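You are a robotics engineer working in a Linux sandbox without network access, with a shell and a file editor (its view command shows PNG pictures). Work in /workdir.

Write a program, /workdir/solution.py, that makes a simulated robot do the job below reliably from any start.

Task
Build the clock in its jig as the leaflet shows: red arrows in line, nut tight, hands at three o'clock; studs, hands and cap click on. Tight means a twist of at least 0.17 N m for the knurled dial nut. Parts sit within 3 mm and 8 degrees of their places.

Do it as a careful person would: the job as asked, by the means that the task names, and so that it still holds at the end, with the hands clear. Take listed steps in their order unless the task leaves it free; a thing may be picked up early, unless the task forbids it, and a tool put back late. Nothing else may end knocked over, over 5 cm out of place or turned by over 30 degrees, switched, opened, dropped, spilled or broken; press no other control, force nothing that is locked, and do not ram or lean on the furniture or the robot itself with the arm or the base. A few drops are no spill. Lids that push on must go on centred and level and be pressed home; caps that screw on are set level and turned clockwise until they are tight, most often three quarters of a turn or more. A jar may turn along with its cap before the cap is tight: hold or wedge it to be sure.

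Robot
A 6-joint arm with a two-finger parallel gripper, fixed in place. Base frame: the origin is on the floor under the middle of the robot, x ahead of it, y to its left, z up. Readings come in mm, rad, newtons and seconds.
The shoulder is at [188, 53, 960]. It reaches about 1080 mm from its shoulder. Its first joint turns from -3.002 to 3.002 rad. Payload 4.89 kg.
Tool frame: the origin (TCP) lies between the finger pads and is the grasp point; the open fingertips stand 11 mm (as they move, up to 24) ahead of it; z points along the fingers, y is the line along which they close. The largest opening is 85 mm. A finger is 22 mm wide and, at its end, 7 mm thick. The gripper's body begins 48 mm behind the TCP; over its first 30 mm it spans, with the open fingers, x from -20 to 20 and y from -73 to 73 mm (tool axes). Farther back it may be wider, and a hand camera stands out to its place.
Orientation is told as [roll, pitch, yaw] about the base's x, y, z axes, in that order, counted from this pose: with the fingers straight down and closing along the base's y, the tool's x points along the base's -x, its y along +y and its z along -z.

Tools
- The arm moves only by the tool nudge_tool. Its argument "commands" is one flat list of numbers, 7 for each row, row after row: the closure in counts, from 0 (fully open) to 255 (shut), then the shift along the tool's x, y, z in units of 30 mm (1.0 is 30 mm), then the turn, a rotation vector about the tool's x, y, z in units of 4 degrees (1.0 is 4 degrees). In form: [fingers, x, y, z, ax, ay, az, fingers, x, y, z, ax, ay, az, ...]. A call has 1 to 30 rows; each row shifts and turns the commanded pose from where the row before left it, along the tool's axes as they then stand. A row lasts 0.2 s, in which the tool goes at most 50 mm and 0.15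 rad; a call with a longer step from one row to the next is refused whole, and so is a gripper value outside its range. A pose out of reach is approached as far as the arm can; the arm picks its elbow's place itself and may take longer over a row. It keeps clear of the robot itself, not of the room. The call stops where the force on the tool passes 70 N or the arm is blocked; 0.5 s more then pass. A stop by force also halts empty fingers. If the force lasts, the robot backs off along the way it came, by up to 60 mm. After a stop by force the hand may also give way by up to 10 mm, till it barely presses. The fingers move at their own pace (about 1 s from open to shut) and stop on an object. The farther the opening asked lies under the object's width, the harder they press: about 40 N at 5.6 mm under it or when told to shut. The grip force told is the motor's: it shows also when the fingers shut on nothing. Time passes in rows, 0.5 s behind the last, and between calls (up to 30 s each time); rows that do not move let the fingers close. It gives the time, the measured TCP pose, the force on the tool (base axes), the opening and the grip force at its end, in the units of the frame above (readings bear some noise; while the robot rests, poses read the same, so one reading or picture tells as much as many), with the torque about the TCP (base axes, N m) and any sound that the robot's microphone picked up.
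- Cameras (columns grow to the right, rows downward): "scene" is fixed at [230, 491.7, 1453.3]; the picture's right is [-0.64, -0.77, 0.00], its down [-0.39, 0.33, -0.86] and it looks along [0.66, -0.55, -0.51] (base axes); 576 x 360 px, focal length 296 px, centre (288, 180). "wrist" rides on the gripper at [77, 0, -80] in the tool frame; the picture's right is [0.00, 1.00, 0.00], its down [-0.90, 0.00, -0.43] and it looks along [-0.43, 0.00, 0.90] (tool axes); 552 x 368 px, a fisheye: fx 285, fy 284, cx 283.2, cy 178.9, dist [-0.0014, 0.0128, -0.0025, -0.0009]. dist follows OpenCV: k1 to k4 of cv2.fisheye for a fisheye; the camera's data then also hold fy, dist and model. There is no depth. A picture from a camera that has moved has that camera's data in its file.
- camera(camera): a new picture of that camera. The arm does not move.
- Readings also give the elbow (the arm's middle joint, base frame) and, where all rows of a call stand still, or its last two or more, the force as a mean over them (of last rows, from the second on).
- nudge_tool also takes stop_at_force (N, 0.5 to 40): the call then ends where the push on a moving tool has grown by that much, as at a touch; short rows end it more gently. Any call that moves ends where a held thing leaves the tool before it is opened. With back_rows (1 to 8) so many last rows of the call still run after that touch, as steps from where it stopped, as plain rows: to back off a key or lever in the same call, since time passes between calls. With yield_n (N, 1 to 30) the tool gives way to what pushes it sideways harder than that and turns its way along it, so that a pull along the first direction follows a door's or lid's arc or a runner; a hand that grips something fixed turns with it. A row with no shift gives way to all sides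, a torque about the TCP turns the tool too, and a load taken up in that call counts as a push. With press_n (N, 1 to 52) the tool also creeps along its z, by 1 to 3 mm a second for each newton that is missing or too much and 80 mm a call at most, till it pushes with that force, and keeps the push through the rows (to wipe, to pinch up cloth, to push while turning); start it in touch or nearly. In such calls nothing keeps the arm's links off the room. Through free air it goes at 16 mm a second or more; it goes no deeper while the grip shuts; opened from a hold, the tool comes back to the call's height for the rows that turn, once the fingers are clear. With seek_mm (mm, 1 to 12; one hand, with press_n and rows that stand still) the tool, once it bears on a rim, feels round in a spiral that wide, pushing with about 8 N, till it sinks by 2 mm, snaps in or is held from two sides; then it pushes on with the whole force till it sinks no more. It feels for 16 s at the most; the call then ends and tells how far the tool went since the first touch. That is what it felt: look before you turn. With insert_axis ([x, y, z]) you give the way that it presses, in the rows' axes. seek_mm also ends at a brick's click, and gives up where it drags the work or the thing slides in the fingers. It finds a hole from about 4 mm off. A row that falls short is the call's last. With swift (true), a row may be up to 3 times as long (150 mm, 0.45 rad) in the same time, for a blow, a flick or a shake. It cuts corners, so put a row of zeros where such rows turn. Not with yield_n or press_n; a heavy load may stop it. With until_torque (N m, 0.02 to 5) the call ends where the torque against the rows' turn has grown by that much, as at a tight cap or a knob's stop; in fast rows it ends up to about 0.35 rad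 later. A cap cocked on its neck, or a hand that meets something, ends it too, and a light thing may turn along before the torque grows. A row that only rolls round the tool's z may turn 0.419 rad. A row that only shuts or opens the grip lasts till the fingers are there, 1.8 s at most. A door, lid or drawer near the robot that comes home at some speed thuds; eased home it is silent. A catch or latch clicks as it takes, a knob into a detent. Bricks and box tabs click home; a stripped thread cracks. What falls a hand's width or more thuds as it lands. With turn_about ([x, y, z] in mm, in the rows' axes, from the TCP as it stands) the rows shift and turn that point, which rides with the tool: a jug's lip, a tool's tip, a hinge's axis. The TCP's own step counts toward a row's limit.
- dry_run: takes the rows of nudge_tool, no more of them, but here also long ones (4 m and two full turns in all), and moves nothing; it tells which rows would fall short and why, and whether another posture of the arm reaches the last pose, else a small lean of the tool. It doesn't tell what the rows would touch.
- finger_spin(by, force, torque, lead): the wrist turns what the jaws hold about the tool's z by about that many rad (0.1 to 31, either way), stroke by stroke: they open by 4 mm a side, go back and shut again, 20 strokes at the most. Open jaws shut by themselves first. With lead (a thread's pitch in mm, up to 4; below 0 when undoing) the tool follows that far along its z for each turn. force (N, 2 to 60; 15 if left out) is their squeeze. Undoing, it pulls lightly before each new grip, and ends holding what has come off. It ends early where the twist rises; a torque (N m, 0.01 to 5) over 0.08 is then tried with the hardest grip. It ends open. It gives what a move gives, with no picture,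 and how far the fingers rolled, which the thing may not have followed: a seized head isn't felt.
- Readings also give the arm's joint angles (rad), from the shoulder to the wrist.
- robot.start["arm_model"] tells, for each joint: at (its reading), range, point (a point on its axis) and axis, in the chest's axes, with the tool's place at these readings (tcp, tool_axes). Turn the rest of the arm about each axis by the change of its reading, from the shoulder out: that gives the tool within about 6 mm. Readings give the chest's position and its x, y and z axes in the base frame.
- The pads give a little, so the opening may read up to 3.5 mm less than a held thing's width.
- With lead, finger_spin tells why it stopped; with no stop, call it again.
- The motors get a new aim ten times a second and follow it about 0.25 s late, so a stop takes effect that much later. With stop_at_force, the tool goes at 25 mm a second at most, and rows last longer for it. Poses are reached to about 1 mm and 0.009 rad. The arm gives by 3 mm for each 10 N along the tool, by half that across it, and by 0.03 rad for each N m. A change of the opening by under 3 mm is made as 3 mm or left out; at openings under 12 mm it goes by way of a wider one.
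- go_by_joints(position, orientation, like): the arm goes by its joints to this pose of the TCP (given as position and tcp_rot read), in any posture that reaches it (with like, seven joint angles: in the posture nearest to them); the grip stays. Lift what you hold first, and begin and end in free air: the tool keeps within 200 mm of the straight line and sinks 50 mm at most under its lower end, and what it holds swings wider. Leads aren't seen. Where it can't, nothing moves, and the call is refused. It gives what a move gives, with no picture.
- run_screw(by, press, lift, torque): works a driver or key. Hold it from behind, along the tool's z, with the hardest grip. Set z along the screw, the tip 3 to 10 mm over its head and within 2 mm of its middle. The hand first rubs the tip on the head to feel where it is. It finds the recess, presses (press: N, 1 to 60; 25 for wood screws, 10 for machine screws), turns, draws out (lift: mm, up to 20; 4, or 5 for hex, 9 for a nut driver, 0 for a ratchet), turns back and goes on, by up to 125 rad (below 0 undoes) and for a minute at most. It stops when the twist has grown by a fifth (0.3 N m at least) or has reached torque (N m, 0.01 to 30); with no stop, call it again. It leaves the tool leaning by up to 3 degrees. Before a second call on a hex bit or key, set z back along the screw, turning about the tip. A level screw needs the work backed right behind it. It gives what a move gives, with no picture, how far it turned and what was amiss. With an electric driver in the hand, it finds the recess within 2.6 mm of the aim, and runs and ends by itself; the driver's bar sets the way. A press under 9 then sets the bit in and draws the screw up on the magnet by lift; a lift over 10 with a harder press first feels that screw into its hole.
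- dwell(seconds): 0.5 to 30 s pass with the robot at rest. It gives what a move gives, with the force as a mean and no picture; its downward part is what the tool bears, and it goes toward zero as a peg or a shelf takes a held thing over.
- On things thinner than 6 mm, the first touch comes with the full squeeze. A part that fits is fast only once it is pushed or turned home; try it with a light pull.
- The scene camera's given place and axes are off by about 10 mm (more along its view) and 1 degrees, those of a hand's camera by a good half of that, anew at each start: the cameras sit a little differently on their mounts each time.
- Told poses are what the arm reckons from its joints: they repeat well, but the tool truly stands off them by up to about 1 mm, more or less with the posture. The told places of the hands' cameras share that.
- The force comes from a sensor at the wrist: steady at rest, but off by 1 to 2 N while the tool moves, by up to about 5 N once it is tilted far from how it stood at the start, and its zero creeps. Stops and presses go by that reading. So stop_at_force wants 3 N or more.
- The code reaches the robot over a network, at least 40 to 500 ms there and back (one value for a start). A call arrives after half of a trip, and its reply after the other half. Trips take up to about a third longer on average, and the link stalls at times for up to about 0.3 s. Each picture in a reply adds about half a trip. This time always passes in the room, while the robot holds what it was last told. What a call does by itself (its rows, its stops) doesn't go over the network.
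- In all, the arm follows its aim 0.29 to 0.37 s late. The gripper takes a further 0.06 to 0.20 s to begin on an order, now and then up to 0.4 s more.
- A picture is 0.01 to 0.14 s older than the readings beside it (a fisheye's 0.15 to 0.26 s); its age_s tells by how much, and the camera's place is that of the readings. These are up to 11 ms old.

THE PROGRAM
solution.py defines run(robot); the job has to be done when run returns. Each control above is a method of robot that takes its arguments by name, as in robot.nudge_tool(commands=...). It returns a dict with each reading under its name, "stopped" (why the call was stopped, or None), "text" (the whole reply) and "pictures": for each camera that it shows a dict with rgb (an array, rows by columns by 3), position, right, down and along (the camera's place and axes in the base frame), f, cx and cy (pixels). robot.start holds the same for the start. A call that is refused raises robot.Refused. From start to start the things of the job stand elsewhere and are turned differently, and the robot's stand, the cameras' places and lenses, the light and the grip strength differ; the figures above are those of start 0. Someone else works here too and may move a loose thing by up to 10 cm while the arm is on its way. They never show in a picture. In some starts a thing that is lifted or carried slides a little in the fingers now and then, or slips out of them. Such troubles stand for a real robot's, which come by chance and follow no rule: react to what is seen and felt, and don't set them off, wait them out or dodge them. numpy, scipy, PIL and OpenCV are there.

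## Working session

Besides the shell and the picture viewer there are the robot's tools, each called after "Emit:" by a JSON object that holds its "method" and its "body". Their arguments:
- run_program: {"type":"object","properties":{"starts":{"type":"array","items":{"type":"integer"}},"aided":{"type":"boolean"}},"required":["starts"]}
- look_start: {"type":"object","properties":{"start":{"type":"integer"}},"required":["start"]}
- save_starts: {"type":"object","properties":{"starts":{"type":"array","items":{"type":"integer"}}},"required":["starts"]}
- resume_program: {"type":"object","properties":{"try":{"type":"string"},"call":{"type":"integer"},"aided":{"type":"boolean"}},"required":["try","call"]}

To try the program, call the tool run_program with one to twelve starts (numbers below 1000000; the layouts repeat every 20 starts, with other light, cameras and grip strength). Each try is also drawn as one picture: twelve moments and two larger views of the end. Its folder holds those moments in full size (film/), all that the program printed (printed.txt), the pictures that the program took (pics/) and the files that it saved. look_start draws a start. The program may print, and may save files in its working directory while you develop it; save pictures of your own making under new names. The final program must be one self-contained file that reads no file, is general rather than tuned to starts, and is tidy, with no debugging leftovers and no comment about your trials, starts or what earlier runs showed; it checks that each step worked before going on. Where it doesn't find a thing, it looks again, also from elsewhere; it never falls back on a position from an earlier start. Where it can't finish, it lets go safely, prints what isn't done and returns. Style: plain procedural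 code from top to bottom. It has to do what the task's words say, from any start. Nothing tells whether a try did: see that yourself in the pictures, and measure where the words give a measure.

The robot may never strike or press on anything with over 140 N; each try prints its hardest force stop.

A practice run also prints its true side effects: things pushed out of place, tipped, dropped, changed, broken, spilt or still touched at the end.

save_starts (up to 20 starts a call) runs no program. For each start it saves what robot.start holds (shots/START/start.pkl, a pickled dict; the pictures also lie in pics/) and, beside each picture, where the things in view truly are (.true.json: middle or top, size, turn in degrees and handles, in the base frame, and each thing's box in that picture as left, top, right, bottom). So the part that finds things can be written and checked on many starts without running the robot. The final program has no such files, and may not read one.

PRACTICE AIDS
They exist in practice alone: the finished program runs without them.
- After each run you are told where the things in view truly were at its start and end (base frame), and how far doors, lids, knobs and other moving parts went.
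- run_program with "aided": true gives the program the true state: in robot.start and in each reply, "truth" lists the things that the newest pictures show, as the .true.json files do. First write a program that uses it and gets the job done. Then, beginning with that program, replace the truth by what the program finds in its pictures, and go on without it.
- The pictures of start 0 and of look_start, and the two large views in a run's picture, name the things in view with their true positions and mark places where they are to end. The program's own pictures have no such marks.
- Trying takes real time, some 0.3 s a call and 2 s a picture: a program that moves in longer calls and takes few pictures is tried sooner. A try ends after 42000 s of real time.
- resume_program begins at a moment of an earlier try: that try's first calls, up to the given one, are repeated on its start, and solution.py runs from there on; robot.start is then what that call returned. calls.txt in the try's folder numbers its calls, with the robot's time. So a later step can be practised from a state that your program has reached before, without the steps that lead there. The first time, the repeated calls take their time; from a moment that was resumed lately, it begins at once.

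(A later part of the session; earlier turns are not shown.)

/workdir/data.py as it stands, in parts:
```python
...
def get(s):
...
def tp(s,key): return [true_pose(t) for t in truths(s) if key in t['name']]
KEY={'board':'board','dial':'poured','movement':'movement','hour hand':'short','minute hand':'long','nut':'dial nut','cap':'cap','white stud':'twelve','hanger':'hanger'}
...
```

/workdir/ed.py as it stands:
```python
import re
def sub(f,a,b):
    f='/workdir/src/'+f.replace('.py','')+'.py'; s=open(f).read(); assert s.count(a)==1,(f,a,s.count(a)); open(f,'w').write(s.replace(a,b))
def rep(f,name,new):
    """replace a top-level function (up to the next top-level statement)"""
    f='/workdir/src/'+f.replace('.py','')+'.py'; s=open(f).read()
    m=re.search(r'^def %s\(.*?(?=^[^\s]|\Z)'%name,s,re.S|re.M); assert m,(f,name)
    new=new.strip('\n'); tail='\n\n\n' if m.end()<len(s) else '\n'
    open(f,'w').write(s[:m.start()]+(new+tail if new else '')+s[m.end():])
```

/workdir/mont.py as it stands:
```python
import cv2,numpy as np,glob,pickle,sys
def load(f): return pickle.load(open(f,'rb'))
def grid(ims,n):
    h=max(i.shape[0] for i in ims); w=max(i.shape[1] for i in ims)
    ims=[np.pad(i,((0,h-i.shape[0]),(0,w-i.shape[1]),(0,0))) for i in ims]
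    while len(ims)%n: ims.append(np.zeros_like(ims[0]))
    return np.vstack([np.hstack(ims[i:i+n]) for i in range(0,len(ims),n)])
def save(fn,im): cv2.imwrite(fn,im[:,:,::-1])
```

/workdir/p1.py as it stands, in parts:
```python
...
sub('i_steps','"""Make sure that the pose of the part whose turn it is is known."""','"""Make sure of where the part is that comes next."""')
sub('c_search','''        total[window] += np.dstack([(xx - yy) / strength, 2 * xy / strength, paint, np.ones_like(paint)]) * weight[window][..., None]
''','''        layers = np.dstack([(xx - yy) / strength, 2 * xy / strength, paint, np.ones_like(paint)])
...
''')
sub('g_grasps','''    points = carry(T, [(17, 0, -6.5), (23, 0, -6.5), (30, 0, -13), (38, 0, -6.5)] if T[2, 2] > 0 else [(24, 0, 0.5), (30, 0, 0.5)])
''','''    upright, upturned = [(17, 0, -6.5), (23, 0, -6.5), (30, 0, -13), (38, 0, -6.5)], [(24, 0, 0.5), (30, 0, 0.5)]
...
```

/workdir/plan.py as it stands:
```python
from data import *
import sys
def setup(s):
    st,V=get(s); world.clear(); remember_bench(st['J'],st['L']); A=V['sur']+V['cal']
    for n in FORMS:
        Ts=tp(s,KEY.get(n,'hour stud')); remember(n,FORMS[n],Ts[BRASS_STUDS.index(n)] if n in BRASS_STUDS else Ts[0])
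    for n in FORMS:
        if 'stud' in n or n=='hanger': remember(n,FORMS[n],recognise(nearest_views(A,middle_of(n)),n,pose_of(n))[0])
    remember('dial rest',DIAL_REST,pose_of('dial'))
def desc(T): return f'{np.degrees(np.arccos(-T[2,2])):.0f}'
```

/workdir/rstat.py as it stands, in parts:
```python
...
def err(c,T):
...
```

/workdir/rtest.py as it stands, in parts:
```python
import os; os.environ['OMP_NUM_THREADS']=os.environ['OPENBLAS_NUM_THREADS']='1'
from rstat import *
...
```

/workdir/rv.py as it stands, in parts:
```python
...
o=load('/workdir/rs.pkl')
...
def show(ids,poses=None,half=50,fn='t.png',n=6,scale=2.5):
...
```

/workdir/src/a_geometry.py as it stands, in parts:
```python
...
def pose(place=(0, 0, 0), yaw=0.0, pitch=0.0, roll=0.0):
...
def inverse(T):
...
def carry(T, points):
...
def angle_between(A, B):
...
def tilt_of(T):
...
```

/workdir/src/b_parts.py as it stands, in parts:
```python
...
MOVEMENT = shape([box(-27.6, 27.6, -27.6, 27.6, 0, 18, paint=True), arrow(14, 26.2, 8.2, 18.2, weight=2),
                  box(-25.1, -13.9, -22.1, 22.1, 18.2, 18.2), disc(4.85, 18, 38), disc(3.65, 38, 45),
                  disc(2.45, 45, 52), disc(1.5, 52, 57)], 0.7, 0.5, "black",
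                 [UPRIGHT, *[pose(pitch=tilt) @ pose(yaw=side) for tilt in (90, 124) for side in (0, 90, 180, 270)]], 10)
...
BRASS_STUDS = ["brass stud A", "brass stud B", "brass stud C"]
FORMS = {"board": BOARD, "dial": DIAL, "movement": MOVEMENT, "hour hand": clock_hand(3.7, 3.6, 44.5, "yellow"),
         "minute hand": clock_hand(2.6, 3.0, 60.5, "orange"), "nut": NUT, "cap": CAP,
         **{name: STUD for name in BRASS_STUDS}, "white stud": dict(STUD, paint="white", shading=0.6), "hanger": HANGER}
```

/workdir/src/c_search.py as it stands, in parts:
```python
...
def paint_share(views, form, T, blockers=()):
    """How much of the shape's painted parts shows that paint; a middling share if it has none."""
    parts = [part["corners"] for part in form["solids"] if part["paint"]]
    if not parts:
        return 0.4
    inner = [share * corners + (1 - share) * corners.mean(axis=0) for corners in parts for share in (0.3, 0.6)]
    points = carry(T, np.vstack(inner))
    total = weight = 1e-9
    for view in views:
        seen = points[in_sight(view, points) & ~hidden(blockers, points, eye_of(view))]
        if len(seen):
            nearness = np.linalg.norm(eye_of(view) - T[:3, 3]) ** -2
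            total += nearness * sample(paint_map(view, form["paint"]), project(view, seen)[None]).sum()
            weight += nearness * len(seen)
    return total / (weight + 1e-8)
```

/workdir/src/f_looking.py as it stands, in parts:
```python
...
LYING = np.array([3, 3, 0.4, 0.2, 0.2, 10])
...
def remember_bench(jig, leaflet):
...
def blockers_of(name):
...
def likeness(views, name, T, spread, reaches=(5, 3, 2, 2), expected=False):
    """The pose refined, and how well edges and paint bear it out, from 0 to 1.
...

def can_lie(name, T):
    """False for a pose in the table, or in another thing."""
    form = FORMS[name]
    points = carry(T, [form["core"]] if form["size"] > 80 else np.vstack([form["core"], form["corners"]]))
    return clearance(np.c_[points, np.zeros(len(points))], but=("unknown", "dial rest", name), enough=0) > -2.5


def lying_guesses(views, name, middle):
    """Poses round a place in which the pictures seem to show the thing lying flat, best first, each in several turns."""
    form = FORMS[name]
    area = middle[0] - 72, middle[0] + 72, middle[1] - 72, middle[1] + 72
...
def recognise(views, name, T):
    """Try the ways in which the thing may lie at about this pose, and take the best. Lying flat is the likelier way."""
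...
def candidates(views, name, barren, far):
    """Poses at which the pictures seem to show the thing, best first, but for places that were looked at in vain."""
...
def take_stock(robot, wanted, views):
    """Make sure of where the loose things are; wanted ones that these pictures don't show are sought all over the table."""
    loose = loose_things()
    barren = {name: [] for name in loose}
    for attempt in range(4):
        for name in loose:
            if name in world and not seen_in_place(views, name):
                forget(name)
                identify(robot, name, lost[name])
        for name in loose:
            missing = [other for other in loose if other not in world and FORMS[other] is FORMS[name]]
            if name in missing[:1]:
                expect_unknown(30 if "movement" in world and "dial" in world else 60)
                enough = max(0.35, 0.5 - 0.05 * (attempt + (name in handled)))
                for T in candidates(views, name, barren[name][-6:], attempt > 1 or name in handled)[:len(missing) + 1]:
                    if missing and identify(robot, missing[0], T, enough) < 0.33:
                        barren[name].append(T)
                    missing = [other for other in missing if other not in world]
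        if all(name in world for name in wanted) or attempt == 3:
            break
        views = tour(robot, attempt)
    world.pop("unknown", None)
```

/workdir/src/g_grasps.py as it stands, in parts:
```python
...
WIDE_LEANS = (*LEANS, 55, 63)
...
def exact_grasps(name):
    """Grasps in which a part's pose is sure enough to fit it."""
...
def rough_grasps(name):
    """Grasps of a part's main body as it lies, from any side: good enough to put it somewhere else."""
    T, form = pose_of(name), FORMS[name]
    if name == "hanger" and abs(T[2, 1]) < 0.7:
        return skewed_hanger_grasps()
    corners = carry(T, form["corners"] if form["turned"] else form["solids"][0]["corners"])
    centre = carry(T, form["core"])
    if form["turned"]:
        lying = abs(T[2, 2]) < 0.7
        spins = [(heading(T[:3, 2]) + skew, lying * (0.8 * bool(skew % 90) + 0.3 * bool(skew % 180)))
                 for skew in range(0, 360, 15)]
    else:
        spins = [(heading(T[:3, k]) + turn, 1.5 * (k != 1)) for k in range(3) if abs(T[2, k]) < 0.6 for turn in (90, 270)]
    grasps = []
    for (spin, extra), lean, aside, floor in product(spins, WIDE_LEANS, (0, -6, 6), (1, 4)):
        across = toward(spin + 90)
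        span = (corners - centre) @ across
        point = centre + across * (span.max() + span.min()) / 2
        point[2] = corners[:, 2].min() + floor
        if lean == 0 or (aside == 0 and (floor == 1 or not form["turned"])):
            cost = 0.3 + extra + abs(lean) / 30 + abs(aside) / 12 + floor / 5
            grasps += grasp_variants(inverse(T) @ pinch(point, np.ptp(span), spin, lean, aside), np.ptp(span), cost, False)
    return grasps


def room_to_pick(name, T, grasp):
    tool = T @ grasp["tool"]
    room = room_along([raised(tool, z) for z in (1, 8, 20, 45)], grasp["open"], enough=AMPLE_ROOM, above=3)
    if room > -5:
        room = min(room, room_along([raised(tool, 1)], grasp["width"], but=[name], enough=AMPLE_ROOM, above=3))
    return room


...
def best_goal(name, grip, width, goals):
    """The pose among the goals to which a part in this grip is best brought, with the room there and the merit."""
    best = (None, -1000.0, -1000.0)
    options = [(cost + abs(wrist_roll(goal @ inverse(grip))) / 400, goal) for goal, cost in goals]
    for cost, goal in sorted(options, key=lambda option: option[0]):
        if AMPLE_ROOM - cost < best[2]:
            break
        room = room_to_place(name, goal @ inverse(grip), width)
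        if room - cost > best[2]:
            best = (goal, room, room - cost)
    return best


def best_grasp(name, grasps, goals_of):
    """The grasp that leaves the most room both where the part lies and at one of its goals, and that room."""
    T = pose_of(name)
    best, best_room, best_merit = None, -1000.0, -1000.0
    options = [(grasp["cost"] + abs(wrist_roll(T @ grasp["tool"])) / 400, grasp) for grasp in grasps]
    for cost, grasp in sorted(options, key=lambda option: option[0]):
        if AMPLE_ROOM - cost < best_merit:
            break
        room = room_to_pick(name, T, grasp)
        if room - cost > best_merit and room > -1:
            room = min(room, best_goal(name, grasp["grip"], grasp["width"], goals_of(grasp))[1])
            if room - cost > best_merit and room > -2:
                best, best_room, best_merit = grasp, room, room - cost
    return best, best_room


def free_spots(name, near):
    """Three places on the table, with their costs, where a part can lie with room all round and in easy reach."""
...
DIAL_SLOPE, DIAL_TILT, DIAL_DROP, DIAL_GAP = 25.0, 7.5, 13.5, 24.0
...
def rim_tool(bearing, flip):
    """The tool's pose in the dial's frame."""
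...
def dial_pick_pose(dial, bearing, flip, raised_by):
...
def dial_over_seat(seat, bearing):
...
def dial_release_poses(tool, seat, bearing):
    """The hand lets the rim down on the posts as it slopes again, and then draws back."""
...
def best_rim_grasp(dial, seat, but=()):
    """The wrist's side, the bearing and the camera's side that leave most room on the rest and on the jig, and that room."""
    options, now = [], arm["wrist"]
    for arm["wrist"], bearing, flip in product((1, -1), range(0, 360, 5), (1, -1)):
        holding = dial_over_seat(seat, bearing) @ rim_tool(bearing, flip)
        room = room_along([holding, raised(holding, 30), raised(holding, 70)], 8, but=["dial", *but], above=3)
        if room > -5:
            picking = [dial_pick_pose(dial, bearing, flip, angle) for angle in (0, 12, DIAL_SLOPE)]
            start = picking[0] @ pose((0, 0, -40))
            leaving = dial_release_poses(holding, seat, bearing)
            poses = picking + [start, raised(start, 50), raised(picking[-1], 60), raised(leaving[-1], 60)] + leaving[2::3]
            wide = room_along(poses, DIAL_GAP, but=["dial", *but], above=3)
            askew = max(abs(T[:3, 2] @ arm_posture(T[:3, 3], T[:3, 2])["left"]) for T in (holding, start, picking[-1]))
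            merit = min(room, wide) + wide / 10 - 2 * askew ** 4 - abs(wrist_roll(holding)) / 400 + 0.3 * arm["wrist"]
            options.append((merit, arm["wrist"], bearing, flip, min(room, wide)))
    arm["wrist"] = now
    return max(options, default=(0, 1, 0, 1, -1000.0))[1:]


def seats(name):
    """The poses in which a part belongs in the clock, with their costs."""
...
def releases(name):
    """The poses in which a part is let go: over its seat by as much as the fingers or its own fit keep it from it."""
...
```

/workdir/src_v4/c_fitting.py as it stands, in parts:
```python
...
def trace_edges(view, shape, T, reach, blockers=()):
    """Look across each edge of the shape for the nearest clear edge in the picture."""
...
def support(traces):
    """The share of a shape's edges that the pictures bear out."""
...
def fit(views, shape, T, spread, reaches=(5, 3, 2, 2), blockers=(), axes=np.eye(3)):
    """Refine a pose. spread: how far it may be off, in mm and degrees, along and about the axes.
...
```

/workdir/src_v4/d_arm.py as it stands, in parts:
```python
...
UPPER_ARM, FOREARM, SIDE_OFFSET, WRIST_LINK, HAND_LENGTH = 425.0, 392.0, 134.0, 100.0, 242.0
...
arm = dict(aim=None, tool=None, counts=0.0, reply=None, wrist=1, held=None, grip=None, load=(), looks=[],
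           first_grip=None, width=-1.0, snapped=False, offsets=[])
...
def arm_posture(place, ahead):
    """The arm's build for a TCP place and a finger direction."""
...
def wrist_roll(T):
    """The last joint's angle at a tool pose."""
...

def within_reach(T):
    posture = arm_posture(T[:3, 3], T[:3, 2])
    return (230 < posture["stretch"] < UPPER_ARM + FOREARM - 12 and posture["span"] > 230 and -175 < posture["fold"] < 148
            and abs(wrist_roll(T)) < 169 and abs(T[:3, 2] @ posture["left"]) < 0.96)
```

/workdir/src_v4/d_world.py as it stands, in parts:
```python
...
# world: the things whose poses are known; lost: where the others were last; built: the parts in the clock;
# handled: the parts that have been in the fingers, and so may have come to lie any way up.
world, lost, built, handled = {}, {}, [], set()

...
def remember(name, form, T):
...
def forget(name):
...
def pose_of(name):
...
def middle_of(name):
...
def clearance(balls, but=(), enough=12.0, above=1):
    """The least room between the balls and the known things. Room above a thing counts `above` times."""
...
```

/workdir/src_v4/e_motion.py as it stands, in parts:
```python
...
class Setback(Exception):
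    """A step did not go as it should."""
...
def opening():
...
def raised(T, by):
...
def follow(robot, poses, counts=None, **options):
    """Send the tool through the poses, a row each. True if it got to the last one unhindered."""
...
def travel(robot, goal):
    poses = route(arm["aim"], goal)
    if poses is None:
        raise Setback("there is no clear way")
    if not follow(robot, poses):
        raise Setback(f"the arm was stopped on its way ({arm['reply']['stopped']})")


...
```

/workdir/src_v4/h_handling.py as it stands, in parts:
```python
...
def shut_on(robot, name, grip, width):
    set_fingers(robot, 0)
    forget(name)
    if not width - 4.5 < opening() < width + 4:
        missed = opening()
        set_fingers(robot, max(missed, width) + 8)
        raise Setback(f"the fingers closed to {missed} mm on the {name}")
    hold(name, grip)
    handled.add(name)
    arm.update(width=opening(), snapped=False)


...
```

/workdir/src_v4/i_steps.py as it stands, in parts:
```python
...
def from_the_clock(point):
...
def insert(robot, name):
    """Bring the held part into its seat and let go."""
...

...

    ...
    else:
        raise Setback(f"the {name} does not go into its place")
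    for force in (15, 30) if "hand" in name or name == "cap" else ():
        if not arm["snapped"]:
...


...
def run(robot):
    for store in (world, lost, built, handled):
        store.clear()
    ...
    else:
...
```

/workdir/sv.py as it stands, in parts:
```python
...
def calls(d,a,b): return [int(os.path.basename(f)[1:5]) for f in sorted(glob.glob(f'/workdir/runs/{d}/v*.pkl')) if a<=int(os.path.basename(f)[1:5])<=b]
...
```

```bash
cd /workdir && python3 - <<'E'
from ed import *
rep('d_arm','within_reach','''
def within_reach(T):
    """Whether the arm gets there with its joints in range, and with the hand and its camera clear of the arm."""
    posture = arm_posture(T[:3, 3], T[:3, 2])
    forearm_end = abs((posture["forearm_end"] - T[:3, 3]) @ T[:3, :3])
    return (230 < posture["stretch"] < UPPER_ARM + FOREARM - 12 and posture["span"] > 230
            and (-175 if posture["stretch"] > 345 else -125) < posture["fold"] < 148
            and abs(wrist_roll(T)) < 169 and abs(T[:3, 2] @ posture["left"]) < 0.96
            and np.linalg.norm(forearm_end - (0, 45, 115)) > 88)
''')
sub('d_world','''# handled: the parts that have been in the fingers, and so may have come to lie any way up.
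world, lost, built, handled = {}, {}, [], set()''','''# handled: the parts that have been in the fingers, and so may have come to lie any way up;
# shunned: tool poses at which something has gone wrong.
world, lost, built, handled, shunned = {}, {}, [], set(), []''')
sub('e_motion','''    if poses is None:
        raise Setback("there is no clear way")
    if not follow(robot, poses):
        raise Setback(f"the arm was stopped on its way ({arm['reply']['stopped']})")''','''    if poses is None or not follow(robot, poses):
        shunned.append(goal)
        raise Setback(f"the arm was stopped on its way ({arm['reply']['stopped']})" if poses else "there is no clear way")''')
sub('g_grasps','''def room_to_pick(''','''def awkwardness(tool):
    """A cost for rolling the wrist far, and for coming in as in a try that failed."""
    failures = sum(np.linalg.norm((T - tool)[:2, 3]) < 20 and angle_between(T, tool) < 12 for T in shunned)
    return abs(wrist_roll(tool)) / 400 + 1.5 * failures


def room_to_pick(''')
sub('g_grasps','cost + abs(wrist_roll(goal @ inverse(grip))) / 400','cost + awkwardness(goal @ inverse(grip))')
sub('g_grasps','grasp["cost"] + abs(wrist_roll(T @ grasp["tool"])) / 400','grasp["cost"] + awkwardness(T @ grasp["tool"])')
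sub('g_grasps','''            merit = min(room, wide) + wide / 10 - 2 * askew ** 4 - abs(wrist_roll(holding)) / 400 + 0.3 * arm["wrist"]''',
'''            merit = (min(room, wide) + wide / 10 - 2 * askew ** 4 - awkwardness(holding) - awkwardness(start)
                     + 0.3 * arm["wrist"])''')
sub('h_handling','''        forget(name)
        raise Setback(f"the fingers met something over the {name}")''','''        forget(name)
        shunned.append(tool)
        raise Setback(f"the fingers met something over the {name}")''')
sub('h_handling','''        missed = opening()
''','''        missed = opening()
        shunned.append(arm["tool"])
''')
sub('i_steps','''    else:
        raise Setback(f"the {name} does not go into its place")''','''    else:
        shunned.append(home)
        raise Setback(f"the {name} does not go into its place")''')
sub('i_steps','for store in (world, lost, built, handled):','for store in (world, lost, built, handled, shunned):')
sub('g_grasps','''product(spins, WIDE_LEANS, (0, -6, 6), (1, 4)):''','''product(spins, WIDE_LEANS, (0, -6, 6), (1, 4, 12) if name == "movement" else (1, 4)):''')
sub('f_looking','enough = max(0.35, 0.5 - 0.05 * (attempt + (name in handled)))','enough = 0.5 - 0.025 * min(attempt + (name in handled), 2)')
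E
sleep 400; cat rtest.out; ls *.py
```

```text
build.py
cal0.py
data.py
dev.py
devrun.py
dims.py
ed.py
estat.py
fallback_030.py
final.py
geo.py
hist.py
lib.py
marg.py
mont.py
p1.py
plan.py
pv.py
rs.py
rstat.py
rtest.py
rv.py
sfit.py
solution.py
sv.py
t1.py
t2.py
t3.py
t4.py
t5.py
tg.py
tgrip.py
tplan.py
```

```bash
cd /workdir && cat tplan.py data.py; sleep 500; cat rtest.out
```

```text
from plan import *
import lib
for s in map(int,sys.argv[1:]):
    setup(s); built.clear(); out=f'{s}:'
    J=pose_of('jig')
    for n in ['movement','hanger','dial','nut']:
        remember(n,FORMS[n],seats(n)[0][0]); built.append(n)
    for n in ['white stud']+BRASS_STUDS:
        t=time.time(); goals=releases(n); g,room=best_grasp(n,exact_grasps(n),lambda g:goals)
        out+=f" | {n[-6:]} {room:.1f} "+(f"sl {desc(pose_of(n)@g['tool'])}" if g else '')+f' {time.time()-t:.1f}s'
        remember(n,FORMS[n],seats(n)[0][0]); built.append(n)
    print(out)
from dims import *
def truths(s):
    out=layout(s)
    for d in glob.glob(f'/workdir/runs/0[12][90]_start{60+s%20}'):
        for f in sorted(glob.glob(d+'/v*.pkl')):
            for t in load(f)['truth'] or []:
                if not any(t['name']==o['name'] and (t['name']!='hour stud' or np.linalg.norm(np.subtract(t['centre'],o['centre']))<5) for o in out): out.append(t)
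    return out
def get(s):
    d=glob.glob(f'/workdir/runs/0[12][90]_start{s}')[0]
    st=load(d+'/state.pkl'); mount[:]=st['mount']; cast[:]=st['cast']
    V={k:[loadv(f) for f in sorted(glob.glob(d+f'/v*{k}.pkl'))] for k in ('over','cal','sur')}
    for k in V:
        for v in V[k]: v.pop('free',None)
    return st,V
def mosaic(views,area,level,cell):
    x0,x1,y0,y1=area
    P=np.stack(np.meshgrid(np.arange(x1,x0,-cell),np.arange(y1,y0,-cell),[level],indexing='ij'),-1)[:,:,0]
    best=np.zeros(P.shape[:2]); out=np.zeros((*P.shape[:2],3),np.uint8)
    for v in views:
        r=eye_of(v)-P; d=np.linalg.norm(r,axis=-1); px=project(v,P)
        w=(r[...,2]/d)**4*(300/d)**3*sample(free_pixels(v),px)
        m=w>best; out[m]=sample(v['rgb'],px)[m]; best=np.maximum(best,w)
    return out
def true_pose(t):
    c=np.array(t['centre'],float); n=t['name']; y=t['yaw']
    if 'stud' in n: return pose(c-3.2*toward(y),y,90)
    if 'dial nut' in n: return pose([*c[:2],740])
    if 'cap' in n: return pose([*c[:2],740])
    if 'movement' in n: return pose([*c[:2],740],y+90)
    if n=='poured dial': return pose([*c[:2],768],y+90)
    if 'hanger' in n:
        T=pose((0,0,0),y+90,-t['tilt']); T[:3,3]=c-T[:3,:3]@[20,0,-7.75]; return T
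    if 'board' in n:
        T=pose((0,0,0),y+90); T[:3,3]=c-T[:3,:3]@[-10,-25,0]; T[2,3]=748; return T
    if 'short' in n:
        T=pose((0,0,0),y); T[:3,3]=c-T[:3,:3]@[18.75,0,0]; T[2,3]=756; return T
    if 'long' in n:
        T=pose((0,0,0),y+90); T[:3,3]=c-T[:3,:3]@[26.75,0,0]; T[2,3]=756; return T
    return pose(c,y)
def tp(s,key): return [true_pose(t) for t in truths(s) if key in t['name']]
KEY={'board':'board','dial':'poured','movement':'movement','hour hand':'short','minute hand':'long','nut':'dial nut','cap':'cap','white stud':'twelve','hanger':'hanger'}
def cases(pattern):
    for d in sorted(glob.glob('/workdir/runs/'+pattern)):
        st=load(d+'/state.pkl'); s=int(d.split('start')[-1]); mount[:]=st['mount']; cast[:]=st['cast']; world.clear()
        for k,T in st['world'].items():
            if k!='unknown': remember(k,dict(FORMS,jig=JIG,room=ROOM,leaflet=LEAFLET)[k],T)
        for name,T0,T1,q,calls in st['out']:
            yield s,name,T0,T1,q,[loadv(glob.glob(f'{d}/v{c:04d}*')[0]) for c in calls]
```

```bash
cd /workdir && cat plan.py | head -30; cat > tplan2.py <<'E'
from plan import *
import lib
new=lib.within_reach
def old(T):
    posture = arm_posture(T[:3, 3], T[:3, 2])
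    return (230 < posture["stretch"] < UPPER_ARM + FOREARM - 12 and posture["span"] > 230 and -175 < posture["fold"] < 148
            and abs(wrist_roll(T)) < 169 and abs(T[:3, 2] @ posture["left"]) < 0.96)
for s in range(60,80):
  res=[]
  for f in (old,new):
    lib.within_reach=f
    setup(s); built.clear(); out=''
    for n in ['movement','hanger','dial','nut','white stud']+BRASS_STUDS+['hour hand','minute hand','cap']:
        if n=='dial':
            for k in list(world):
                if k in FORMS and k not in built+['board','dial'] and from_the_clock(middle_of(k))<105+FORMS[k]['size']:
                    remember(k,FORMS[k],pose(free_spots(k,middle_of(k))[0][1],30)@FORMS[k]['rests'][0])
            r=best_rim_grasp(pose_of('dial'),seats('dial')[0][0]); out+=f' dial{r[0]:+d}/{r[1]}/{r[3]:.1f}'
        else:
            goals=releases(n); g,room=best_grasp(n,exact_grasps(n),lambda g:goals); out+=f' {max(room,-9):.1f}'
        remember(n,FORMS[n],seats(n)[0][0]); built.append(n)
    res.append(out)
  print(s,res[1],'' if res[0]==res[1] else '\n   OLD'+res[0],flush=True)
E
sleep 560; cat rtest.out
```

```text
from data import *
import sys
def setup(s):
    st,V=get(s); world.clear(); remember_bench(st['J'],st['L']); A=V['sur']+V['cal']
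    for n in FORMS:
        Ts=tp(s,KEY.get(n,'hour stud')); remember(n,FORMS[n],Ts[BRASS_STUDS.index(n)] if n in BRASS_STUDS else Ts[0])
    for n in FORMS:
        if 'stud' in n or n=='hanger': remember(n,FORMS[n],recognise(nearest_views(A,middle_of(n)),n,pose_of(n))[0])
    remember('dial rest',DIAL_REST,pose_of('dial'))
def desc(T): return f'{np.degrees(np.arccos(-T[2,2])):.0f}'
```

```bash
cd /workdir && for i in $(seq 56); do [ -s rtest.out ] && break; sleep 10; done; cat rtest.out
```

```text
135 start127 brass stud B old q 0.29 e 213.6 | new q 0.53 e 210.7 tilt 14 [ 800. -489.  752.] 10s
136 start127 brass stud B old q 0.37 e 2.5 | new q 0.44 e 2.0 tilt 59 [ 646. -264.  752.] 11s
140 start127 brass stud B old q 0.20 e 239.3 | new q 0.50 e 209.0 tilt 4 [ 798. -488.  751.] 11s
141 start127 brass stud B old q 0.17 e 329.9 | new q 0.37 e 328.4 tilt 13 [ 806. -584.  756.] 11s
180 start126 brass stud A old q 0.46 e 4.5 | new q 0.77 e 0.8 tilt 90 [ 626. -574.  748.] 3s
208 start123 hanger old q 0.50 e 44.2 | new q 0.58 e 0.6 tilt 90 [ 702. -249.  760.] 31s
209 start123 hanger old q 0.38 e 30.4 | new q 0.59 e 0.7 tilt 90 [ 702. -249.  760.] 32s
323 start208 brass stud C old q 0.57 e 999.0 | new q 0.73 e 999.0 tilt 90 [ 591. -307.  747.] 1s
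341 start209 brass stud B old q 0.15 e 47.7 | new q 0.66 e 0.9 tilt 90 [ 582. -316.  748.] 2s
342 start209 brass stud B old q 0.33 e 148.5 | new q 0.47 e 147.6 tilt 23 [ 814. -406.  757.] 10s
368 start210 minute hand old q 0.38 e 16.9 | new q 0.68 e 0.6 tilt 28 [ 567. -149.  797.] 25s
369 start210 minute hand old q 0.19 e 51.2 | new q 0.66 e 0.9 tilt 29 [ 568. -150.  797.] 18s
370 start210 minute hand old q 0.33 e 11.8 | new q 0.66 e 0.4 tilt 28 [ 568. -150.  797.] 26s
371 start210 minute hand old q 0.35 e 10.3 | new q 0.71 e 0.8 tilt 28 [ 567. -149.  797.] 26s
372 start210 minute hand old q 0.41 e 16.9 | new q 0.70 e 0.6 tilt 29 [ 567. -150.  798.] 25s
379 start210 minute hand old q 0.74 e 1.0 | new q 0.48 e 3.1 tilt 173 [ 572. -141.  790.] 36s
380 start210 minute hand old q 0.75 e 0.8 | new q 0.45 e 4.3 tilt 120 [ 572. -137.  790.] 31s
381 start210 minute hand old q 0.74 e 1.2 | new q 0.48 e 0.5 tilt 62 [ 571. -154.  786.] 35s
382 start210 minute hand old q 0.74 e 1.0 | new q 0.43 e 0.7 tilt 58 [ 572. -153.  786.] 36s
392 start211 brass stud B old q 0.18 e 51.1 | new q 0.63 e 0.8 tilt 90 [ 480. -363.  747.] 2s
395 start211 brass stud B old q 0.19 e 51.1 | new q 0.60 e 1.0 tilt 90 [ 480. -363.  748.] 1s
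408 start211 brass stud A old q 0.18 e 50.2 | new q 0.57 e 1.4 tilt 90 [ 480. -363.  748.] 12s
426 start212 brass stud C old q 0.00 e 52.5 | new q 0.78 e 0.7 tilt 90 [ 889. -231.  748.] 1s
428 start212 brass stud C old q 0.00 e 49.6 | new q 0.79 e 0.3 tilt 90 [ 889. -231.  747.] 2s
455 start213 hour hand old q 0.37 e 1.7 | new q 0.51 e 1.7 tilt 1 [ 727. -471.  757.] 21s
461 start213 brass stud B old q 0.00 e 28.3 | new q 0.69 e 0.8 tilt 90 [ 776. -175.  755.] 1s
464 start213 brass stud C old q 0.00 e 27.3 | new q 0.67 e 1.1 tilt 90 [ 776. -175.  756.] 1s
467 start213 hanger old q 0.23 e 10.3 | new q 0.52 e 1.8 tilt 22 [ 959. -610.  745.] 28s
469 start213 hour hand old q 0.34 e 1.6 | new q 0.49 e 1.7 tilt 1 [ 727. -471.  756.] 19s
474 start213 hour hand old q 0.36 e 1.5 | new q 0.50 e 1.5 tilt 1 [ 727. -471.  756.] 22s
475 start213 hour hand old q 0.09 e 9.7 | new q 0.43 e 1.5 tilt 1 [ 727. -472.  756.] 19s
478 start213 hour hand old q 0.37 e 1.5 | new q 0.51 e 1.5 tilt 0 [ 727. -471.  756.] 24s
487 start213 hanger old q 0.24 e 9.3 | new q 0.55 e 1.7 tilt 22 [ 959. -611.  745.] 23s
491 start213 hanger old q 0.23 e 10.5 | new q 0.53 e 1.7 tilt 22 [ 959. -611.  745.] 29s
time [ 2.68 26.12 98.06]

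real	40m26.176s
user	70m1.239s
sys	0m6.001s
```

```bash
cd /workdir && python3 - <<'E'
from rtest import *
R={r[0]:r for r in load('rtest.pkl')}
ids=[135,342,141,136,455,467]
show(ids,[R[i][1] for i in ids],half=60,scale=2)
S=collections.defaultdict(list)
for i,(_,T,q,t) in R.items():
    c=o[i]
    if c['aided']: S[c['name'][:10],bool(err(c,T)<4.2)].append(q)
for k in sorted(S): print(k,len(S[k]),np.percentile(S[k],(0,10,50,90,100)))
E
```

```text
135 brass stud B edges 0.53 seen 0.52 paint 0.58
342 brass stud B edges 0.47 seen 0.87 paint 0.67
141 brass stud B edges 0.48 seen 1.00 paint 0.34
136 brass stud B edges 0.43 seen 0.84 paint 0.54
455 hour hand edges 0.51 seen 1.00 paint 0.50
467 hanger edges 0.58 seen 1.00 paint 0.40
('board', True) 14 [0.57 0.73 0.75 0.8  0.83]
('brass stud', False) 18 [0.05 0.15 0.24 0.48 0.53]
('brass stud', True) 161 [0.44 0.64 0.75 0.8  0.82]
('cap', False) 2 [0.   0.02 0.12 0.21 0.23]
('cap', True) 26 [0.57 0.63 0.77 0.85 0.87]
('dial', True) 14 [0.74 0.75 0.8  0.84 0.84]
('hanger', False) 40 [0.17 0.19 0.22 0.26 0.34]
('hanger', True) 29 [0.52 0.55 0.6  0.64 0.67]
('hour hand', False) 2 [0. 0. 0. 0. 0.]
('hour hand', True) 24 [0.43 0.5  0.59 0.68 0.74]
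('minute han', False) 4 [0.   0.   0.   0.31 0.45]
('minute han', True) 38 [0.43 0.61 0.71 0.76 0.83]
('movement', False) 8 [0.01 0.01 0.04 0.08 0.12]
('movement', True) 24 [0.62 0.66 0.72 0.79 0.81]
('nut', False) 16 [0.11 0.12 0.18 0.22 0.27]
('nut', True) 29 [0.7  0.71 0.77 0.8  0.82]
('white stud', False) 3 [0.22 0.23 0.27 0.3  0.31]
('white stud', True) 26 [0.61 0.65 0.71 0.77 0.78]
```

View /workdir/t.png

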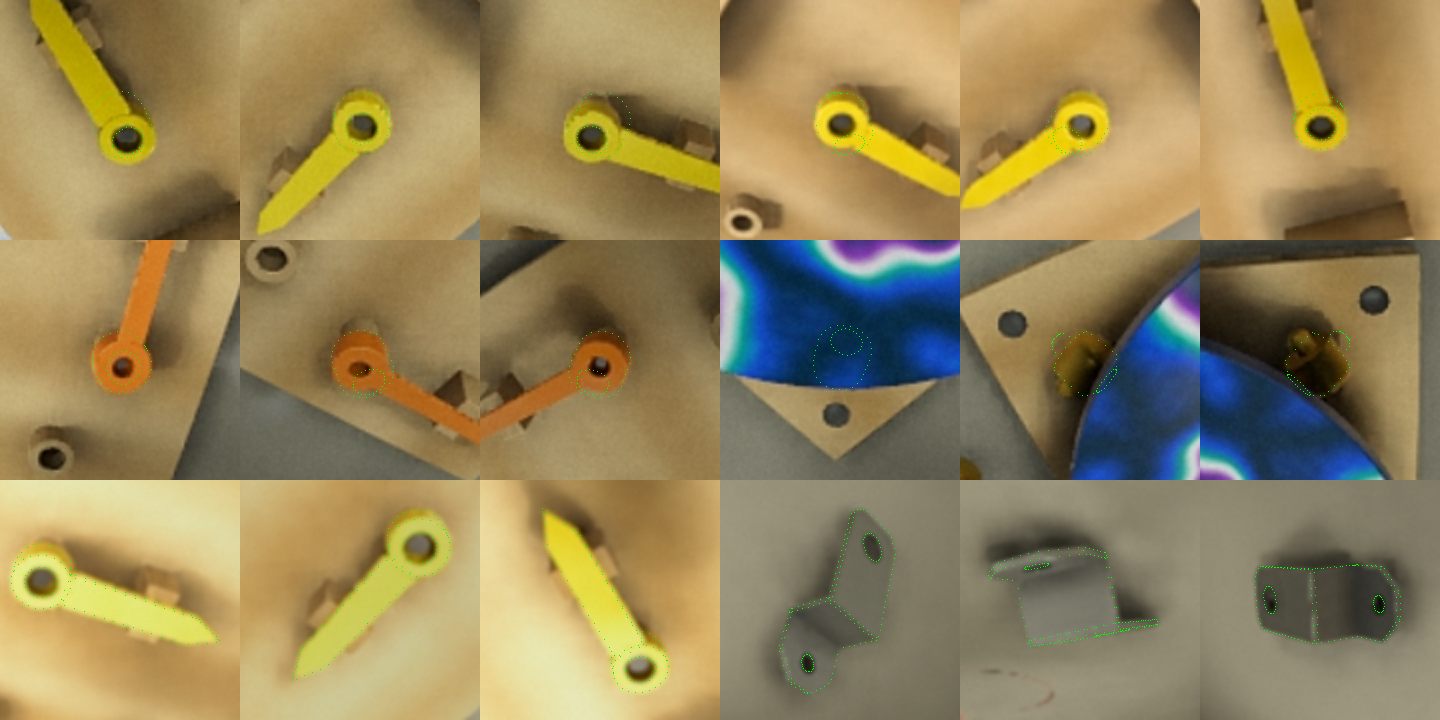

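```bash
cd /workdir && python3 - <<'E'
from ed import *
rep('f_looking','can_lie','''
def can_lie(name, T):
    """False for a pose in the table, or in another thing."""
    form = FORMS[name]
    body = form["solids"][0]
    balls = [[*carry(T, form["core"]), min(body["high"] - body["low"]) / 2]]
    if form["size"] < 80:
        balls += [[*corner, 0.0] for corner in carry(T, form["corners"])]
    return clearance(np.array(balls), but=("unknown", "dial rest", name), enough=0) > -2.5
''')
sub('c_search','        return 0.4\n','        return 0.45\n')
E
cat > rtest2.py <<'E'
from rtest import *
R={r[0]:r for r in load('rtest.pkl')}
def two(i):
    c=o[i]; vs=setup(c); name=c['name']; T=R[i][1]
    bl=blockers_of(name)+[s for p in {"jig","board"}&set(world)-{name} for s in world[p]["solids"]]
    _,e,seen=fit(vs,FORMS[name],T,LYING,(),bl)
    tr_=[trace_edges(v,FORMS[name],fit([v],FORMS[name],T,[.4,.4,.4,.01,.01,.01],(2,2),bl)[0],2,bl) for v in vs]
    e2=support([t for t in tr_ if t]); q=likeness(vs,name,T,LYING,())[1]*can_lie(name,T)
    return i,q,q*e2/max(e,1e-6)
with mp.Pool(2) as p: Q=p.map(two,[i for i in R if o[i]['aided'] and not 379<=i<=382])
S=collections.defaultdict(list)
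for i,q,q2 in Q: S[o[i]['name'][:10],bool(err(o[i],R[i][1])<4.2)].append((q,q2))
for k in sorted(S):
    a=np.array(S[k]); qs=(0,10,50) if k[1] else (50,90,100); print(k,len(a),np.percentile(a[:,0],qs),np.percentile(a[:,1],qs))
E
time python3 rtest2.py
```

```text
('board', True) 14 [0.57 0.73 0.75] [0.62 0.76 0.82]
('brass stud', False) 18 [0.02 0.22 0.28] [0.02 0.22 0.28]
('brass stud', True) 161 [0.43 0.64 0.76] [0.45 0.68 0.77]
('cap', False) 2 [0.12 0.21 0.23] [0.12 0.21 0.23]
('cap', True) 26 [0.57 0.63 0.77] [0.59 0.68 0.8 ]
('dial', True) 14 [0.74 0.75 0.8 ] [0.8  0.81 0.84]
('hanger', False) 40 [0.24 0.29 0.38] [0.25 0.3  0.39]
('hanger', True) 29 [0.58 0.62 0.68] [0.59 0.64 0.7 ]
('hour hand', False) 2 [0. 0. 0.] [0. 0. 0.]
('hour hand', True) 24 [0.43 0.5  0.59] [0.45 0.51 0.62]
('minute han', False) 3 [0. 0. 0.] [0. 0. 0.]
('minute han', True) 35 [0.57 0.64 0.71] [0.58 0.66 0.72]
('movement', False) 8 [0.04 0.08 0.12] [0.04 0.08 0.12]
('movement', True) 24 [0.62 0.66 0.72] [0.66 0.7  0.76]
('nut', False) 16 [0.18 0.22 0.27] [0.18 0.22 0.27]
('nut', True) 29 [0.7  0.71 0.77] [0.72 0.72 0.8 ]
('white stud', False) 3 [0.27 0.3  0.31] [0.28 0.33 0.34]
('white stud', True) 26 [0.61 0.65 0.71] [0.62 0.65 0.73]
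real	0m25.841s
user	0m47.334s
sys	0m2.847s
```

```bash
cd /workdir && python3 - <<'E'
from ed import *
sub('c_search','        return 0.45\n','        return 0.4\n')
sub('f_looking','enough = 0.5 - 0.025 * min(attempt + (name in handled), 2)','enough = 0.41 if attempt else 0.47')
E
cat > tcand.py <<'E'
import os; os.environ['OMP_NUM_THREADS']=os.environ['OPENBLAS_NUM_THREADS']='1'
from plan import *
import multiprocessing as mp
cv2.setNumThreads(1)
def one(s):
    st,V=get(s); world.clear(); remember_bench(st['J'],st['L']); A=V['sur']+V['cal']+V['over']; out=f'{s}'
    for n in FORMS:
        Ts=tp(s,KEY.get(n,'hour stud'))
        if n not in BRASS_STUDS[1:]:
            t0=time.time(); cs=candidates(A,n,[],False); f=FORMS[n]
            rk=[[k for k,c in enumerate(cs) if np.linalg.norm((carry(c,f['middle'])-carry(T,f['middle']))[:2])<25][:1] for T in Ts]
            out+=f' {n[:4]}{sorted(r[0] if r else 9 for r in rk)}'.replace('[0]','')
        remember(n,FORMS[n],Ts[BRASS_STUDS.index(n)] if n in BRASS_STUDS else Ts[0])
    return out
with mp.Pool(2) as p:
    for r in p.imap(one,range(60,80)): print(r,flush=True)
E
time python3 tcand.py
```

```text
60 boar dial move hour minu nut cap bras[0, 1, 2] whit hang
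61 boar dial move hour minu nut cap bras[0, 1, 2] whit hang
62 boar dial move hour minu nut cap bras[0, 1, 2] whit[1] hang
63 boar dial move hour minu nut cap bras[0, 1, 2] whit hang
64 boar dial move hour minu nut cap bras[0, 1, 2] whit hang
65 boar dial move hour minu nut cap bras[0, 1, 2] whit hang
66 boar dial move hour minu nut cap bras[0, 1, 2] whit hang
67 boar dial move hour minu nut cap bras[0, 1, 2] whit hang
68 boar dial move hour minu nut cap bras[0, 1, 2] whit hang
69 boar dial move hour minu nut cap bras[0, 1, 2] whit hang
70 boar dial move hour minu nut cap bras[0, 1, 2] whit hang
71 boar dial move hour minu nut cap bras[0, 1, 2] whit hang
72 boar dial move hour minu nut cap bras[0, 1, 2] whit hang
73 boar dial move hour minu nut cap bras[0, 1, 2] whit hang[2]
74 boar dial move hour minu nut cap bras[0, 1, 2] whit hang
75 boar dial move hour minu nut cap bras[0, 1, 2] whit hang
76 boar dial move hour minu nut cap bras[0, 1, 2] whit hang
77 boar dial move hour minu nut cap bras[0, 1, 2] whit hang
78 boar dial move hour minu nut cap bras[0, 1, 2] whit hang
79 boar dial move hour minu nut cap bras[0, 1, 2] whit hang
real	4m39.966s
user	9m5.808s
sys	0m6.405s
```

```bash
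cd /workdir && python3 - <<'E'
from ed import *
sub('f_looking','[:len(missing) + 1]:','[:len(missing) + 1 + bool(attempt)]:')
E
(python3 - <<'E'
from rstat import *
c=o[547]; setup(c); d=c['d']; cs=[k for k in calls(d,0,9999) if k<c['cs'][0]]
print(cs[-6:],lost.keys(),handled)
for sel in (cs[-2:],[k for k in calls(d,0,9999) if o[548]['cs'][-1]<k<o[549]['cs'][0]]):
    vs=[lv(d,k) for k in sel]; t0=time.time(); lost['movement']=pose((600,-300,780))
    C=candidates(vs,'movement',[],True); print(len(vs),[(carry(T,MOVEMENT['middle']).round(),round(tilt_of(T))) for T in C[:3]],time.time()-t0)
vs=[lv(d,k) for k in (205,208,253)]; T,q=recognise(vs,'movement',C[0]); print(q,carry(T,MOVEMENT['middle']),tilt_of(T))
E
) > a.out 2>&1 & OMP_NUM_THREADS=1 timeout 570 python3 tplan2.py; cat a.out
```

```text
60  4.0 4.0 dial-1/135/4.5 2.4 4.0 -9.0 4.0 4.0 4.0 4.0 1.7 
61  4.0 4.0 dial-1/150/4.9 4.0 4.0 4.0 3.4 3.3 4.0 4.0 4.0 
   OLD 4.0 4.0 dial+1/65/4.8 4.0 4.0 4.0 3.4 3.3 4.0 4.0 4.0
62  4.0 4.0 dial+1/245/5.3 4.0 4.0 -9.0 4.0 4.0 4.0 4.0 4.0 
63  4.0 4.0 dial-1/130/5.5 3.9 4.0 -9.0 3.4 -9.0 4.0 4.0 4.0 
64  4.0 4.0 dial+1/50/4.8 4.0 4.0 4.0 4.0 4.0 4.0 4.0 4.0 
65  4.0 2.9 dial+1/300/5.0 4.0 4.0 3.9 4.0 4.0 4.0 4.0 4.0 
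66  4.0 -0.2 dial-1/155/4.8 4.0 4.0 4.0 4.0 4.0 4.0 4.0 4.0 
67  4.0 4.0 dial-1/155/6.2 4.0 4.0 4.0 4.0 -0.1 4.0 4.0 4.0 
68  4.0 4.0 dial+1/240/6.2 4.0 4.0 4.0 4.0 -9.0 4.0 4.0 4.0 
69  4.0 4.0 dial-1/145/5.0 4.0 4.0 3.2 4.0 -9.0 4.0 4.0 4.0 
70  4.0 4.0 dial+1/260/-10.7 4.0 4.0 4.0 3.5 2.7 4.0 4.0 4.0 
   OLD 4.0 4.0 dial+1/55/4.8 4.0 4.0 4.0 3.5 2.7 4.0 4.0 4.0
71  4.0 3.8 dial+1/235/5.2 4.0 4.0 3.1 2.8 4.0 4.0 4.0 4.0 
72  4.0 4.0 dial-1/130/5.6 4.0 4.0 1.8 3.4 -9.0 4.0 4.0 3.7 
73  4.0 -9.0 dial-1/155/5.4 4.0 1.7 3.7 4.0 4.0 4.0 4.0 4.0 
74  4.0 3.8 dial+1/50/5.1 4.0 4.0 4.0 4.0 4.0 4.0 4.0 4.0 
75  4.0 4.0 dial-1/130/5.3 4.0 4.0 3.2 -9.0 2.9 4.0 4.0 4.0 
76  4.0 4.0 dial-1/155/5.1 4.0 4.0 4.0 4.0 4.0 4.0 4.0 4.0 
[175, 180, 187, 190, 193, 196] dict_keys(['movement']) {'movement'}
2 [(array([ 509., -263.,  757.]), 124), (array([ 513., -288.,  757.]), 124), (array([ 504., -303.,  768.]), 90)] 27.853650093078613
10 [(array([ 506., -263.,  757.]), 124), (array([ 491., -256.,  768.]), 90), (array([ 512., -295.,  757.]), 124)] 31.302845001220703
0.6694398517926583 [ 503.72 -261.01  756.73] 124.02208243464463
```

```bash
cd /workdir && python3 - <<'E'
from plan import *
def feat(T):
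    p=arm_posture(T[:3,3],T[:3,2]); f=abs((p['forearm_end']-T[:3,3])@T[:3,:3])
    return [p['fold'],p['stretch'],np.linalg.norm(f-(0,45,115)),T[:3,2]@p['left'],wrist_roll(T)]
for s,b in((70,55),(61,65)):
    setup(s); built.clear()
    for n in ['movement','hanger']: remember(n,FORMS[n],seats(n)[0][0]); built.append(n)
    seat=seats('dial')[0][0]; dial=pose_of('dial')
    for flip in (1,-1):
        holding = dial_over_seat(seat, b) @ rim_tool(b, flip); picking = [dial_pick_pose(dial, b, flip, a) for a in (0, 12, DIAL_SLOPE)]
        start = picking[0] @ pose((0, 0, -40)); leaving = dial_release_poses(holding, seat, b)
        F=np.array([feat(T) for T in picking + [start, raised(start, 50), raised(picking[-1], 60), raised(leaving[-1], 60),holding] + leaving[2::3]])
        print(s,flip,'min',F.min(0),'max',F.max(0))
D=load('runs/033_start211/dry.pkl'); print(type(D),len(D),D[0])
E
```

```text
70 1 min [-66.28 322.7   83.36  -0.9   12.44] max [ 34.15 651.99  93.17  -0.75  78.3 ]
70 -1 min [ -66.28  322.7    83.36   -0.9  -167.56] max [  34.15  651.99   93.17   -0.75 -101.7 ]
61 1 min [-71.74 432.35  78.56  -0.91  -3.32] max [ 41.34 715.44 103.43  -0.79  76.32]
61 -1 min [ -71.74  432.35   78.56   -0.91 -171.09] max [ 41.34 715.44 103.43  -0.79 179.86]
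<class 'list'> 700 ([array([[  -1.  ,    0.06,   -0.03,  559.55],
       [   0.06,    1.  ,   -0.02, -206.64],
       [   0.03,   -0.02,   -1.  ,  895.52],
       [   0.  ,    0.  ,    0.  ,    1.  ]]), array([[  -0.99,    0.12,   -0.06,  559.1 ],
       [   0.12,    0.99,   -0.04, -213.28],
       [   0.05,   -0.05,   -1.  ,  891.05],
       [   0.  ,    0.  ,    0.  ,    1.  ]]), array([[  -0.98,    0.17,   -0.09,  558.65],
       [   0.18,    0.98,   -0.07, -219.92],
       [   0.07,   -0.08,   -0.99,  886.57],
       [   0.  ,    0.  ,    0.  ,    1.  ]]), array([[  -0.97,    0.23,   -0.12,  558.21],
       [   0.24,    0.97,   -0.09, -226.56],
       [   0.09,   -0.12,   -0.99,  882.1 ],
       [   0.  ,    0.  ,    0.  ,    1.  ]]), array([[  -0.95,    0.27,   -0.15,  557.76],
       [   0.29,    0.95,   -0.12, -233.2 ],
       [   0.11,   -0.16,   -0.98,  877.62],
       [   0.  ,    0.  ,    0.  ,    1.  ]]), array([[  -0.93,    0.32,   -0.18,  557.31],
       [   0.35,    0.93,   -0.15, -239.85],
       [   0.12,   -0.2 ,   -0.97,  873.15],
       [   0.  ,    0.  ,    0.  ,    1.  ]]), array([[  -0.91,    0.36,   -0.22,  556.86],
       [   0.4 ,    0.9 ,   -0.18, -246.49],
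       [   0.14,   -0.25,   -0.96,  868.67],
       [   0.  ,    0.  ,    0.  ,    1.  ]]), array([[  -0.88,    0.39,   -0.26,  556.41],
       [   0.45,    0.87,   -0.2 , -253.13],
       [   0.14,   -0.3 ,   -0.94,  864.2 ],
       [   0.  ,    0.  ,    0.  ,    1.  ]]), array([[  -0.86,    0.42,   -0.3 ,  555.96],
       [   0.49,    0.84,   -0.24, -259.77],
       [   0.15,   -0.35,   -0.93,  859.72],
       [   0.  ,    0.  ,    0.  ,    1.  ]]), array([[  -0.83,    0.45,   -0.34,  555.51],
       [   0.54,    0.8 ,   -0.27, -266.41],
       [   0.15,   -0.4 ,   -0.9 ,  855.25],
       [   0.  ,    0.  ,    0.  ,    1.  ]]), array([[  -0.8 ,    0.46,   -0.38,  555.07],
       [   0.58,    0.76,   -0.3 , -273.05],
       [   0.15,   -0.46,   -0.88,  850.77],
       [   0.  ,    0.  ,    0.  ,    1.  ]]), array([[  -0.78,    0.48,   -0.41,  554.62],
       [   0.62,    0.72,   -0.33, -279.69],
       [   0.14,   -0.51,   -0.85,  846.29],
       [   0.  ,    0.  ,    0.  ,    1.  ]]), array([[  -0.75,    0.48,   -0.45,  554.17],
       [   0.65,    0.67,   -0.36, -286.33],
       [   0.13,   -0.56,   -0.82,  841.82],
       [   0.  ,    0.  ,    0.  ,    1.  ]]), array([[  -0.73,    0.48,   -0.49,  553.72],
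       [   0.68,    0.62,   -0.39, -292.97],
       [   0.12,   -0.61,   -0.78,  837.34],
       [   0.  ,    0.  ,    0.  ,    1.  ]]), array([[  -0.7 ,    0.48,   -0.53,  553.27],
       [   0.7 ,    0.58,   -0.42, -299.61],
       [   0.1 ,   -0.66,   -0.74,  832.87],
       [   0.  ,    0.  ,    0.  ,    1.  ]]), array([[  -0.68,    0.47,   -0.56,  552.82],
       [   0.73,    0.53,   -0.44, -306.26],
       [   0.09,   -0.71,   -0.7 ,  828.39],
       [   0.  ,    0.  ,    0.  ,    1.  ]]), array([[  -0.67,    0.45,   -0.59,  552.38],
       [   0.74,    0.48,   -0.47, -312.9 ],
       [   0.07,   -0.75,   -0.65,  823.92],
       [   0.  ,    0.  ,    0.  ,    1.  ]]), array([[  -0.65,    0.44,   -0.62,  551.93],
       [   0.76,    0.43,   -0.49, -319.54],
       [   0.05,   -0.79,   -0.61,  819.44],
       [   0.  ,    0.  ,    0.  ,    1.  ]]), array([[  -0.64,    0.42,   -0.65,  551.48],
       [   0.77,    0.38,   -0.51, -326.18],
       [   0.03,   -0.83,   -0.56,  814.97],
       [   0.  ,    0.  ,    0.  ,    1.  ]]), array([[  -0.63,    0.39,   -0.67,  551.03],
       [   0.78,    0.33,   -0.53, -332.82],
       [   0.02,   -0.86,   -0.51,  810.49],
       [   0.  ,    0.  ,    0.  ,    1.  ]]), array([[  -0.62,    0.37,   -0.69,  550.58],
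       [   0.78,    0.29,   -0.55, -339.46],
       [   0.  ,   -0.88,   -0.47,  806.02],
       [   0.  ,    0.  ,    0.  ,    1.  ]]), array([[  -0.62,    0.34,   -0.71,  550.13],
       [   0.79,    0.25,   -0.56, -346.1 ],
       [  -0.01,   -0.91,   -0.42,  801.54],
       [   0.  ,    0.  ,    0.  ,    1.  ]]), array([[  -0.61,    0.31,   -0.73,  549.68],
       [   0.79,    0.21,   -0.58, -352.74],
       [  -0.02,   -0.93,   -0.37,  797.06],
       [   0.  ,    0.  ,    0.  ,    1.  ]]), array([[  -0.61,    0.28,   -0.74,  549.24],
       [   0.79,    0.18,   -0.59, -359.38],
       [  -0.03,   -0.94,   -0.33,  792.59],
       [   0.  ,    0.  ,    0.  ,    1.  ]]), array([[  -0.61,    0.25,   -0.75,  548.79],
       [   0.79,    0.15,   -0.59, -366.02],
       [  -0.03,   -0.96,   -0.29,  788.11],
       [   0.  ,    0.  ,    0.  ,    1.  ]]), array([[  -0.61,    0.21,   -0.76,  548.34],
       [   0.79,    0.13,   -0.6 , -372.67],
       [  -0.03,   -0.97,   -0.24,  783.64],
       [   0.  ,    0.  ,    0.  ,    1.  ]]), array([[  -0.62,    0.18,   -0.77,  547.89],
       [   0.79,    0.1 ,   -0.61, -379.31],
       [  -0.03,   -0.98,   -0.21,  779.16],
       [   0.  ,    0.  ,    0.  ,    1.  ]]), array([[  -0.62,    0.15,   -0.77,  547.44],
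       [   0.79,    0.08,   -0.61, -385.95],
       [  -0.02,   -0.99,   -0.17,  774.69],
       [   0.  ,    0.  ,    0.  ,    1.  ]]), array([[  -0.62,    0.11,   -0.78,  546.99],
       [   0.79,    0.07,   -0.62, -392.59],
       [  -0.02,   -0.99,   -0.13,  770.21],
       [   0.  ,    0.  ,    0.  ,    1.  ]]), array([[  -0.62,    0.08,   -0.78,  546.54],
       [   0.78,    0.06,   -0.62, -399.23],
       [  -0.01,   -1.  ,   -0.1 ,  765.74],
       [   0.  ,    0.  ,    0.  ,    1.  ]])], "would fall short: row 23, 24, 25, 26, 27, 28, 29, 30 (row 23: the arm would meet the robot's body; short by 5.0 mm and 0.035 rad; no clear posture reaches the last pose from here; it does with the tool turned by [0.017, 0.017, -0.262] rad about the base axes)")
```

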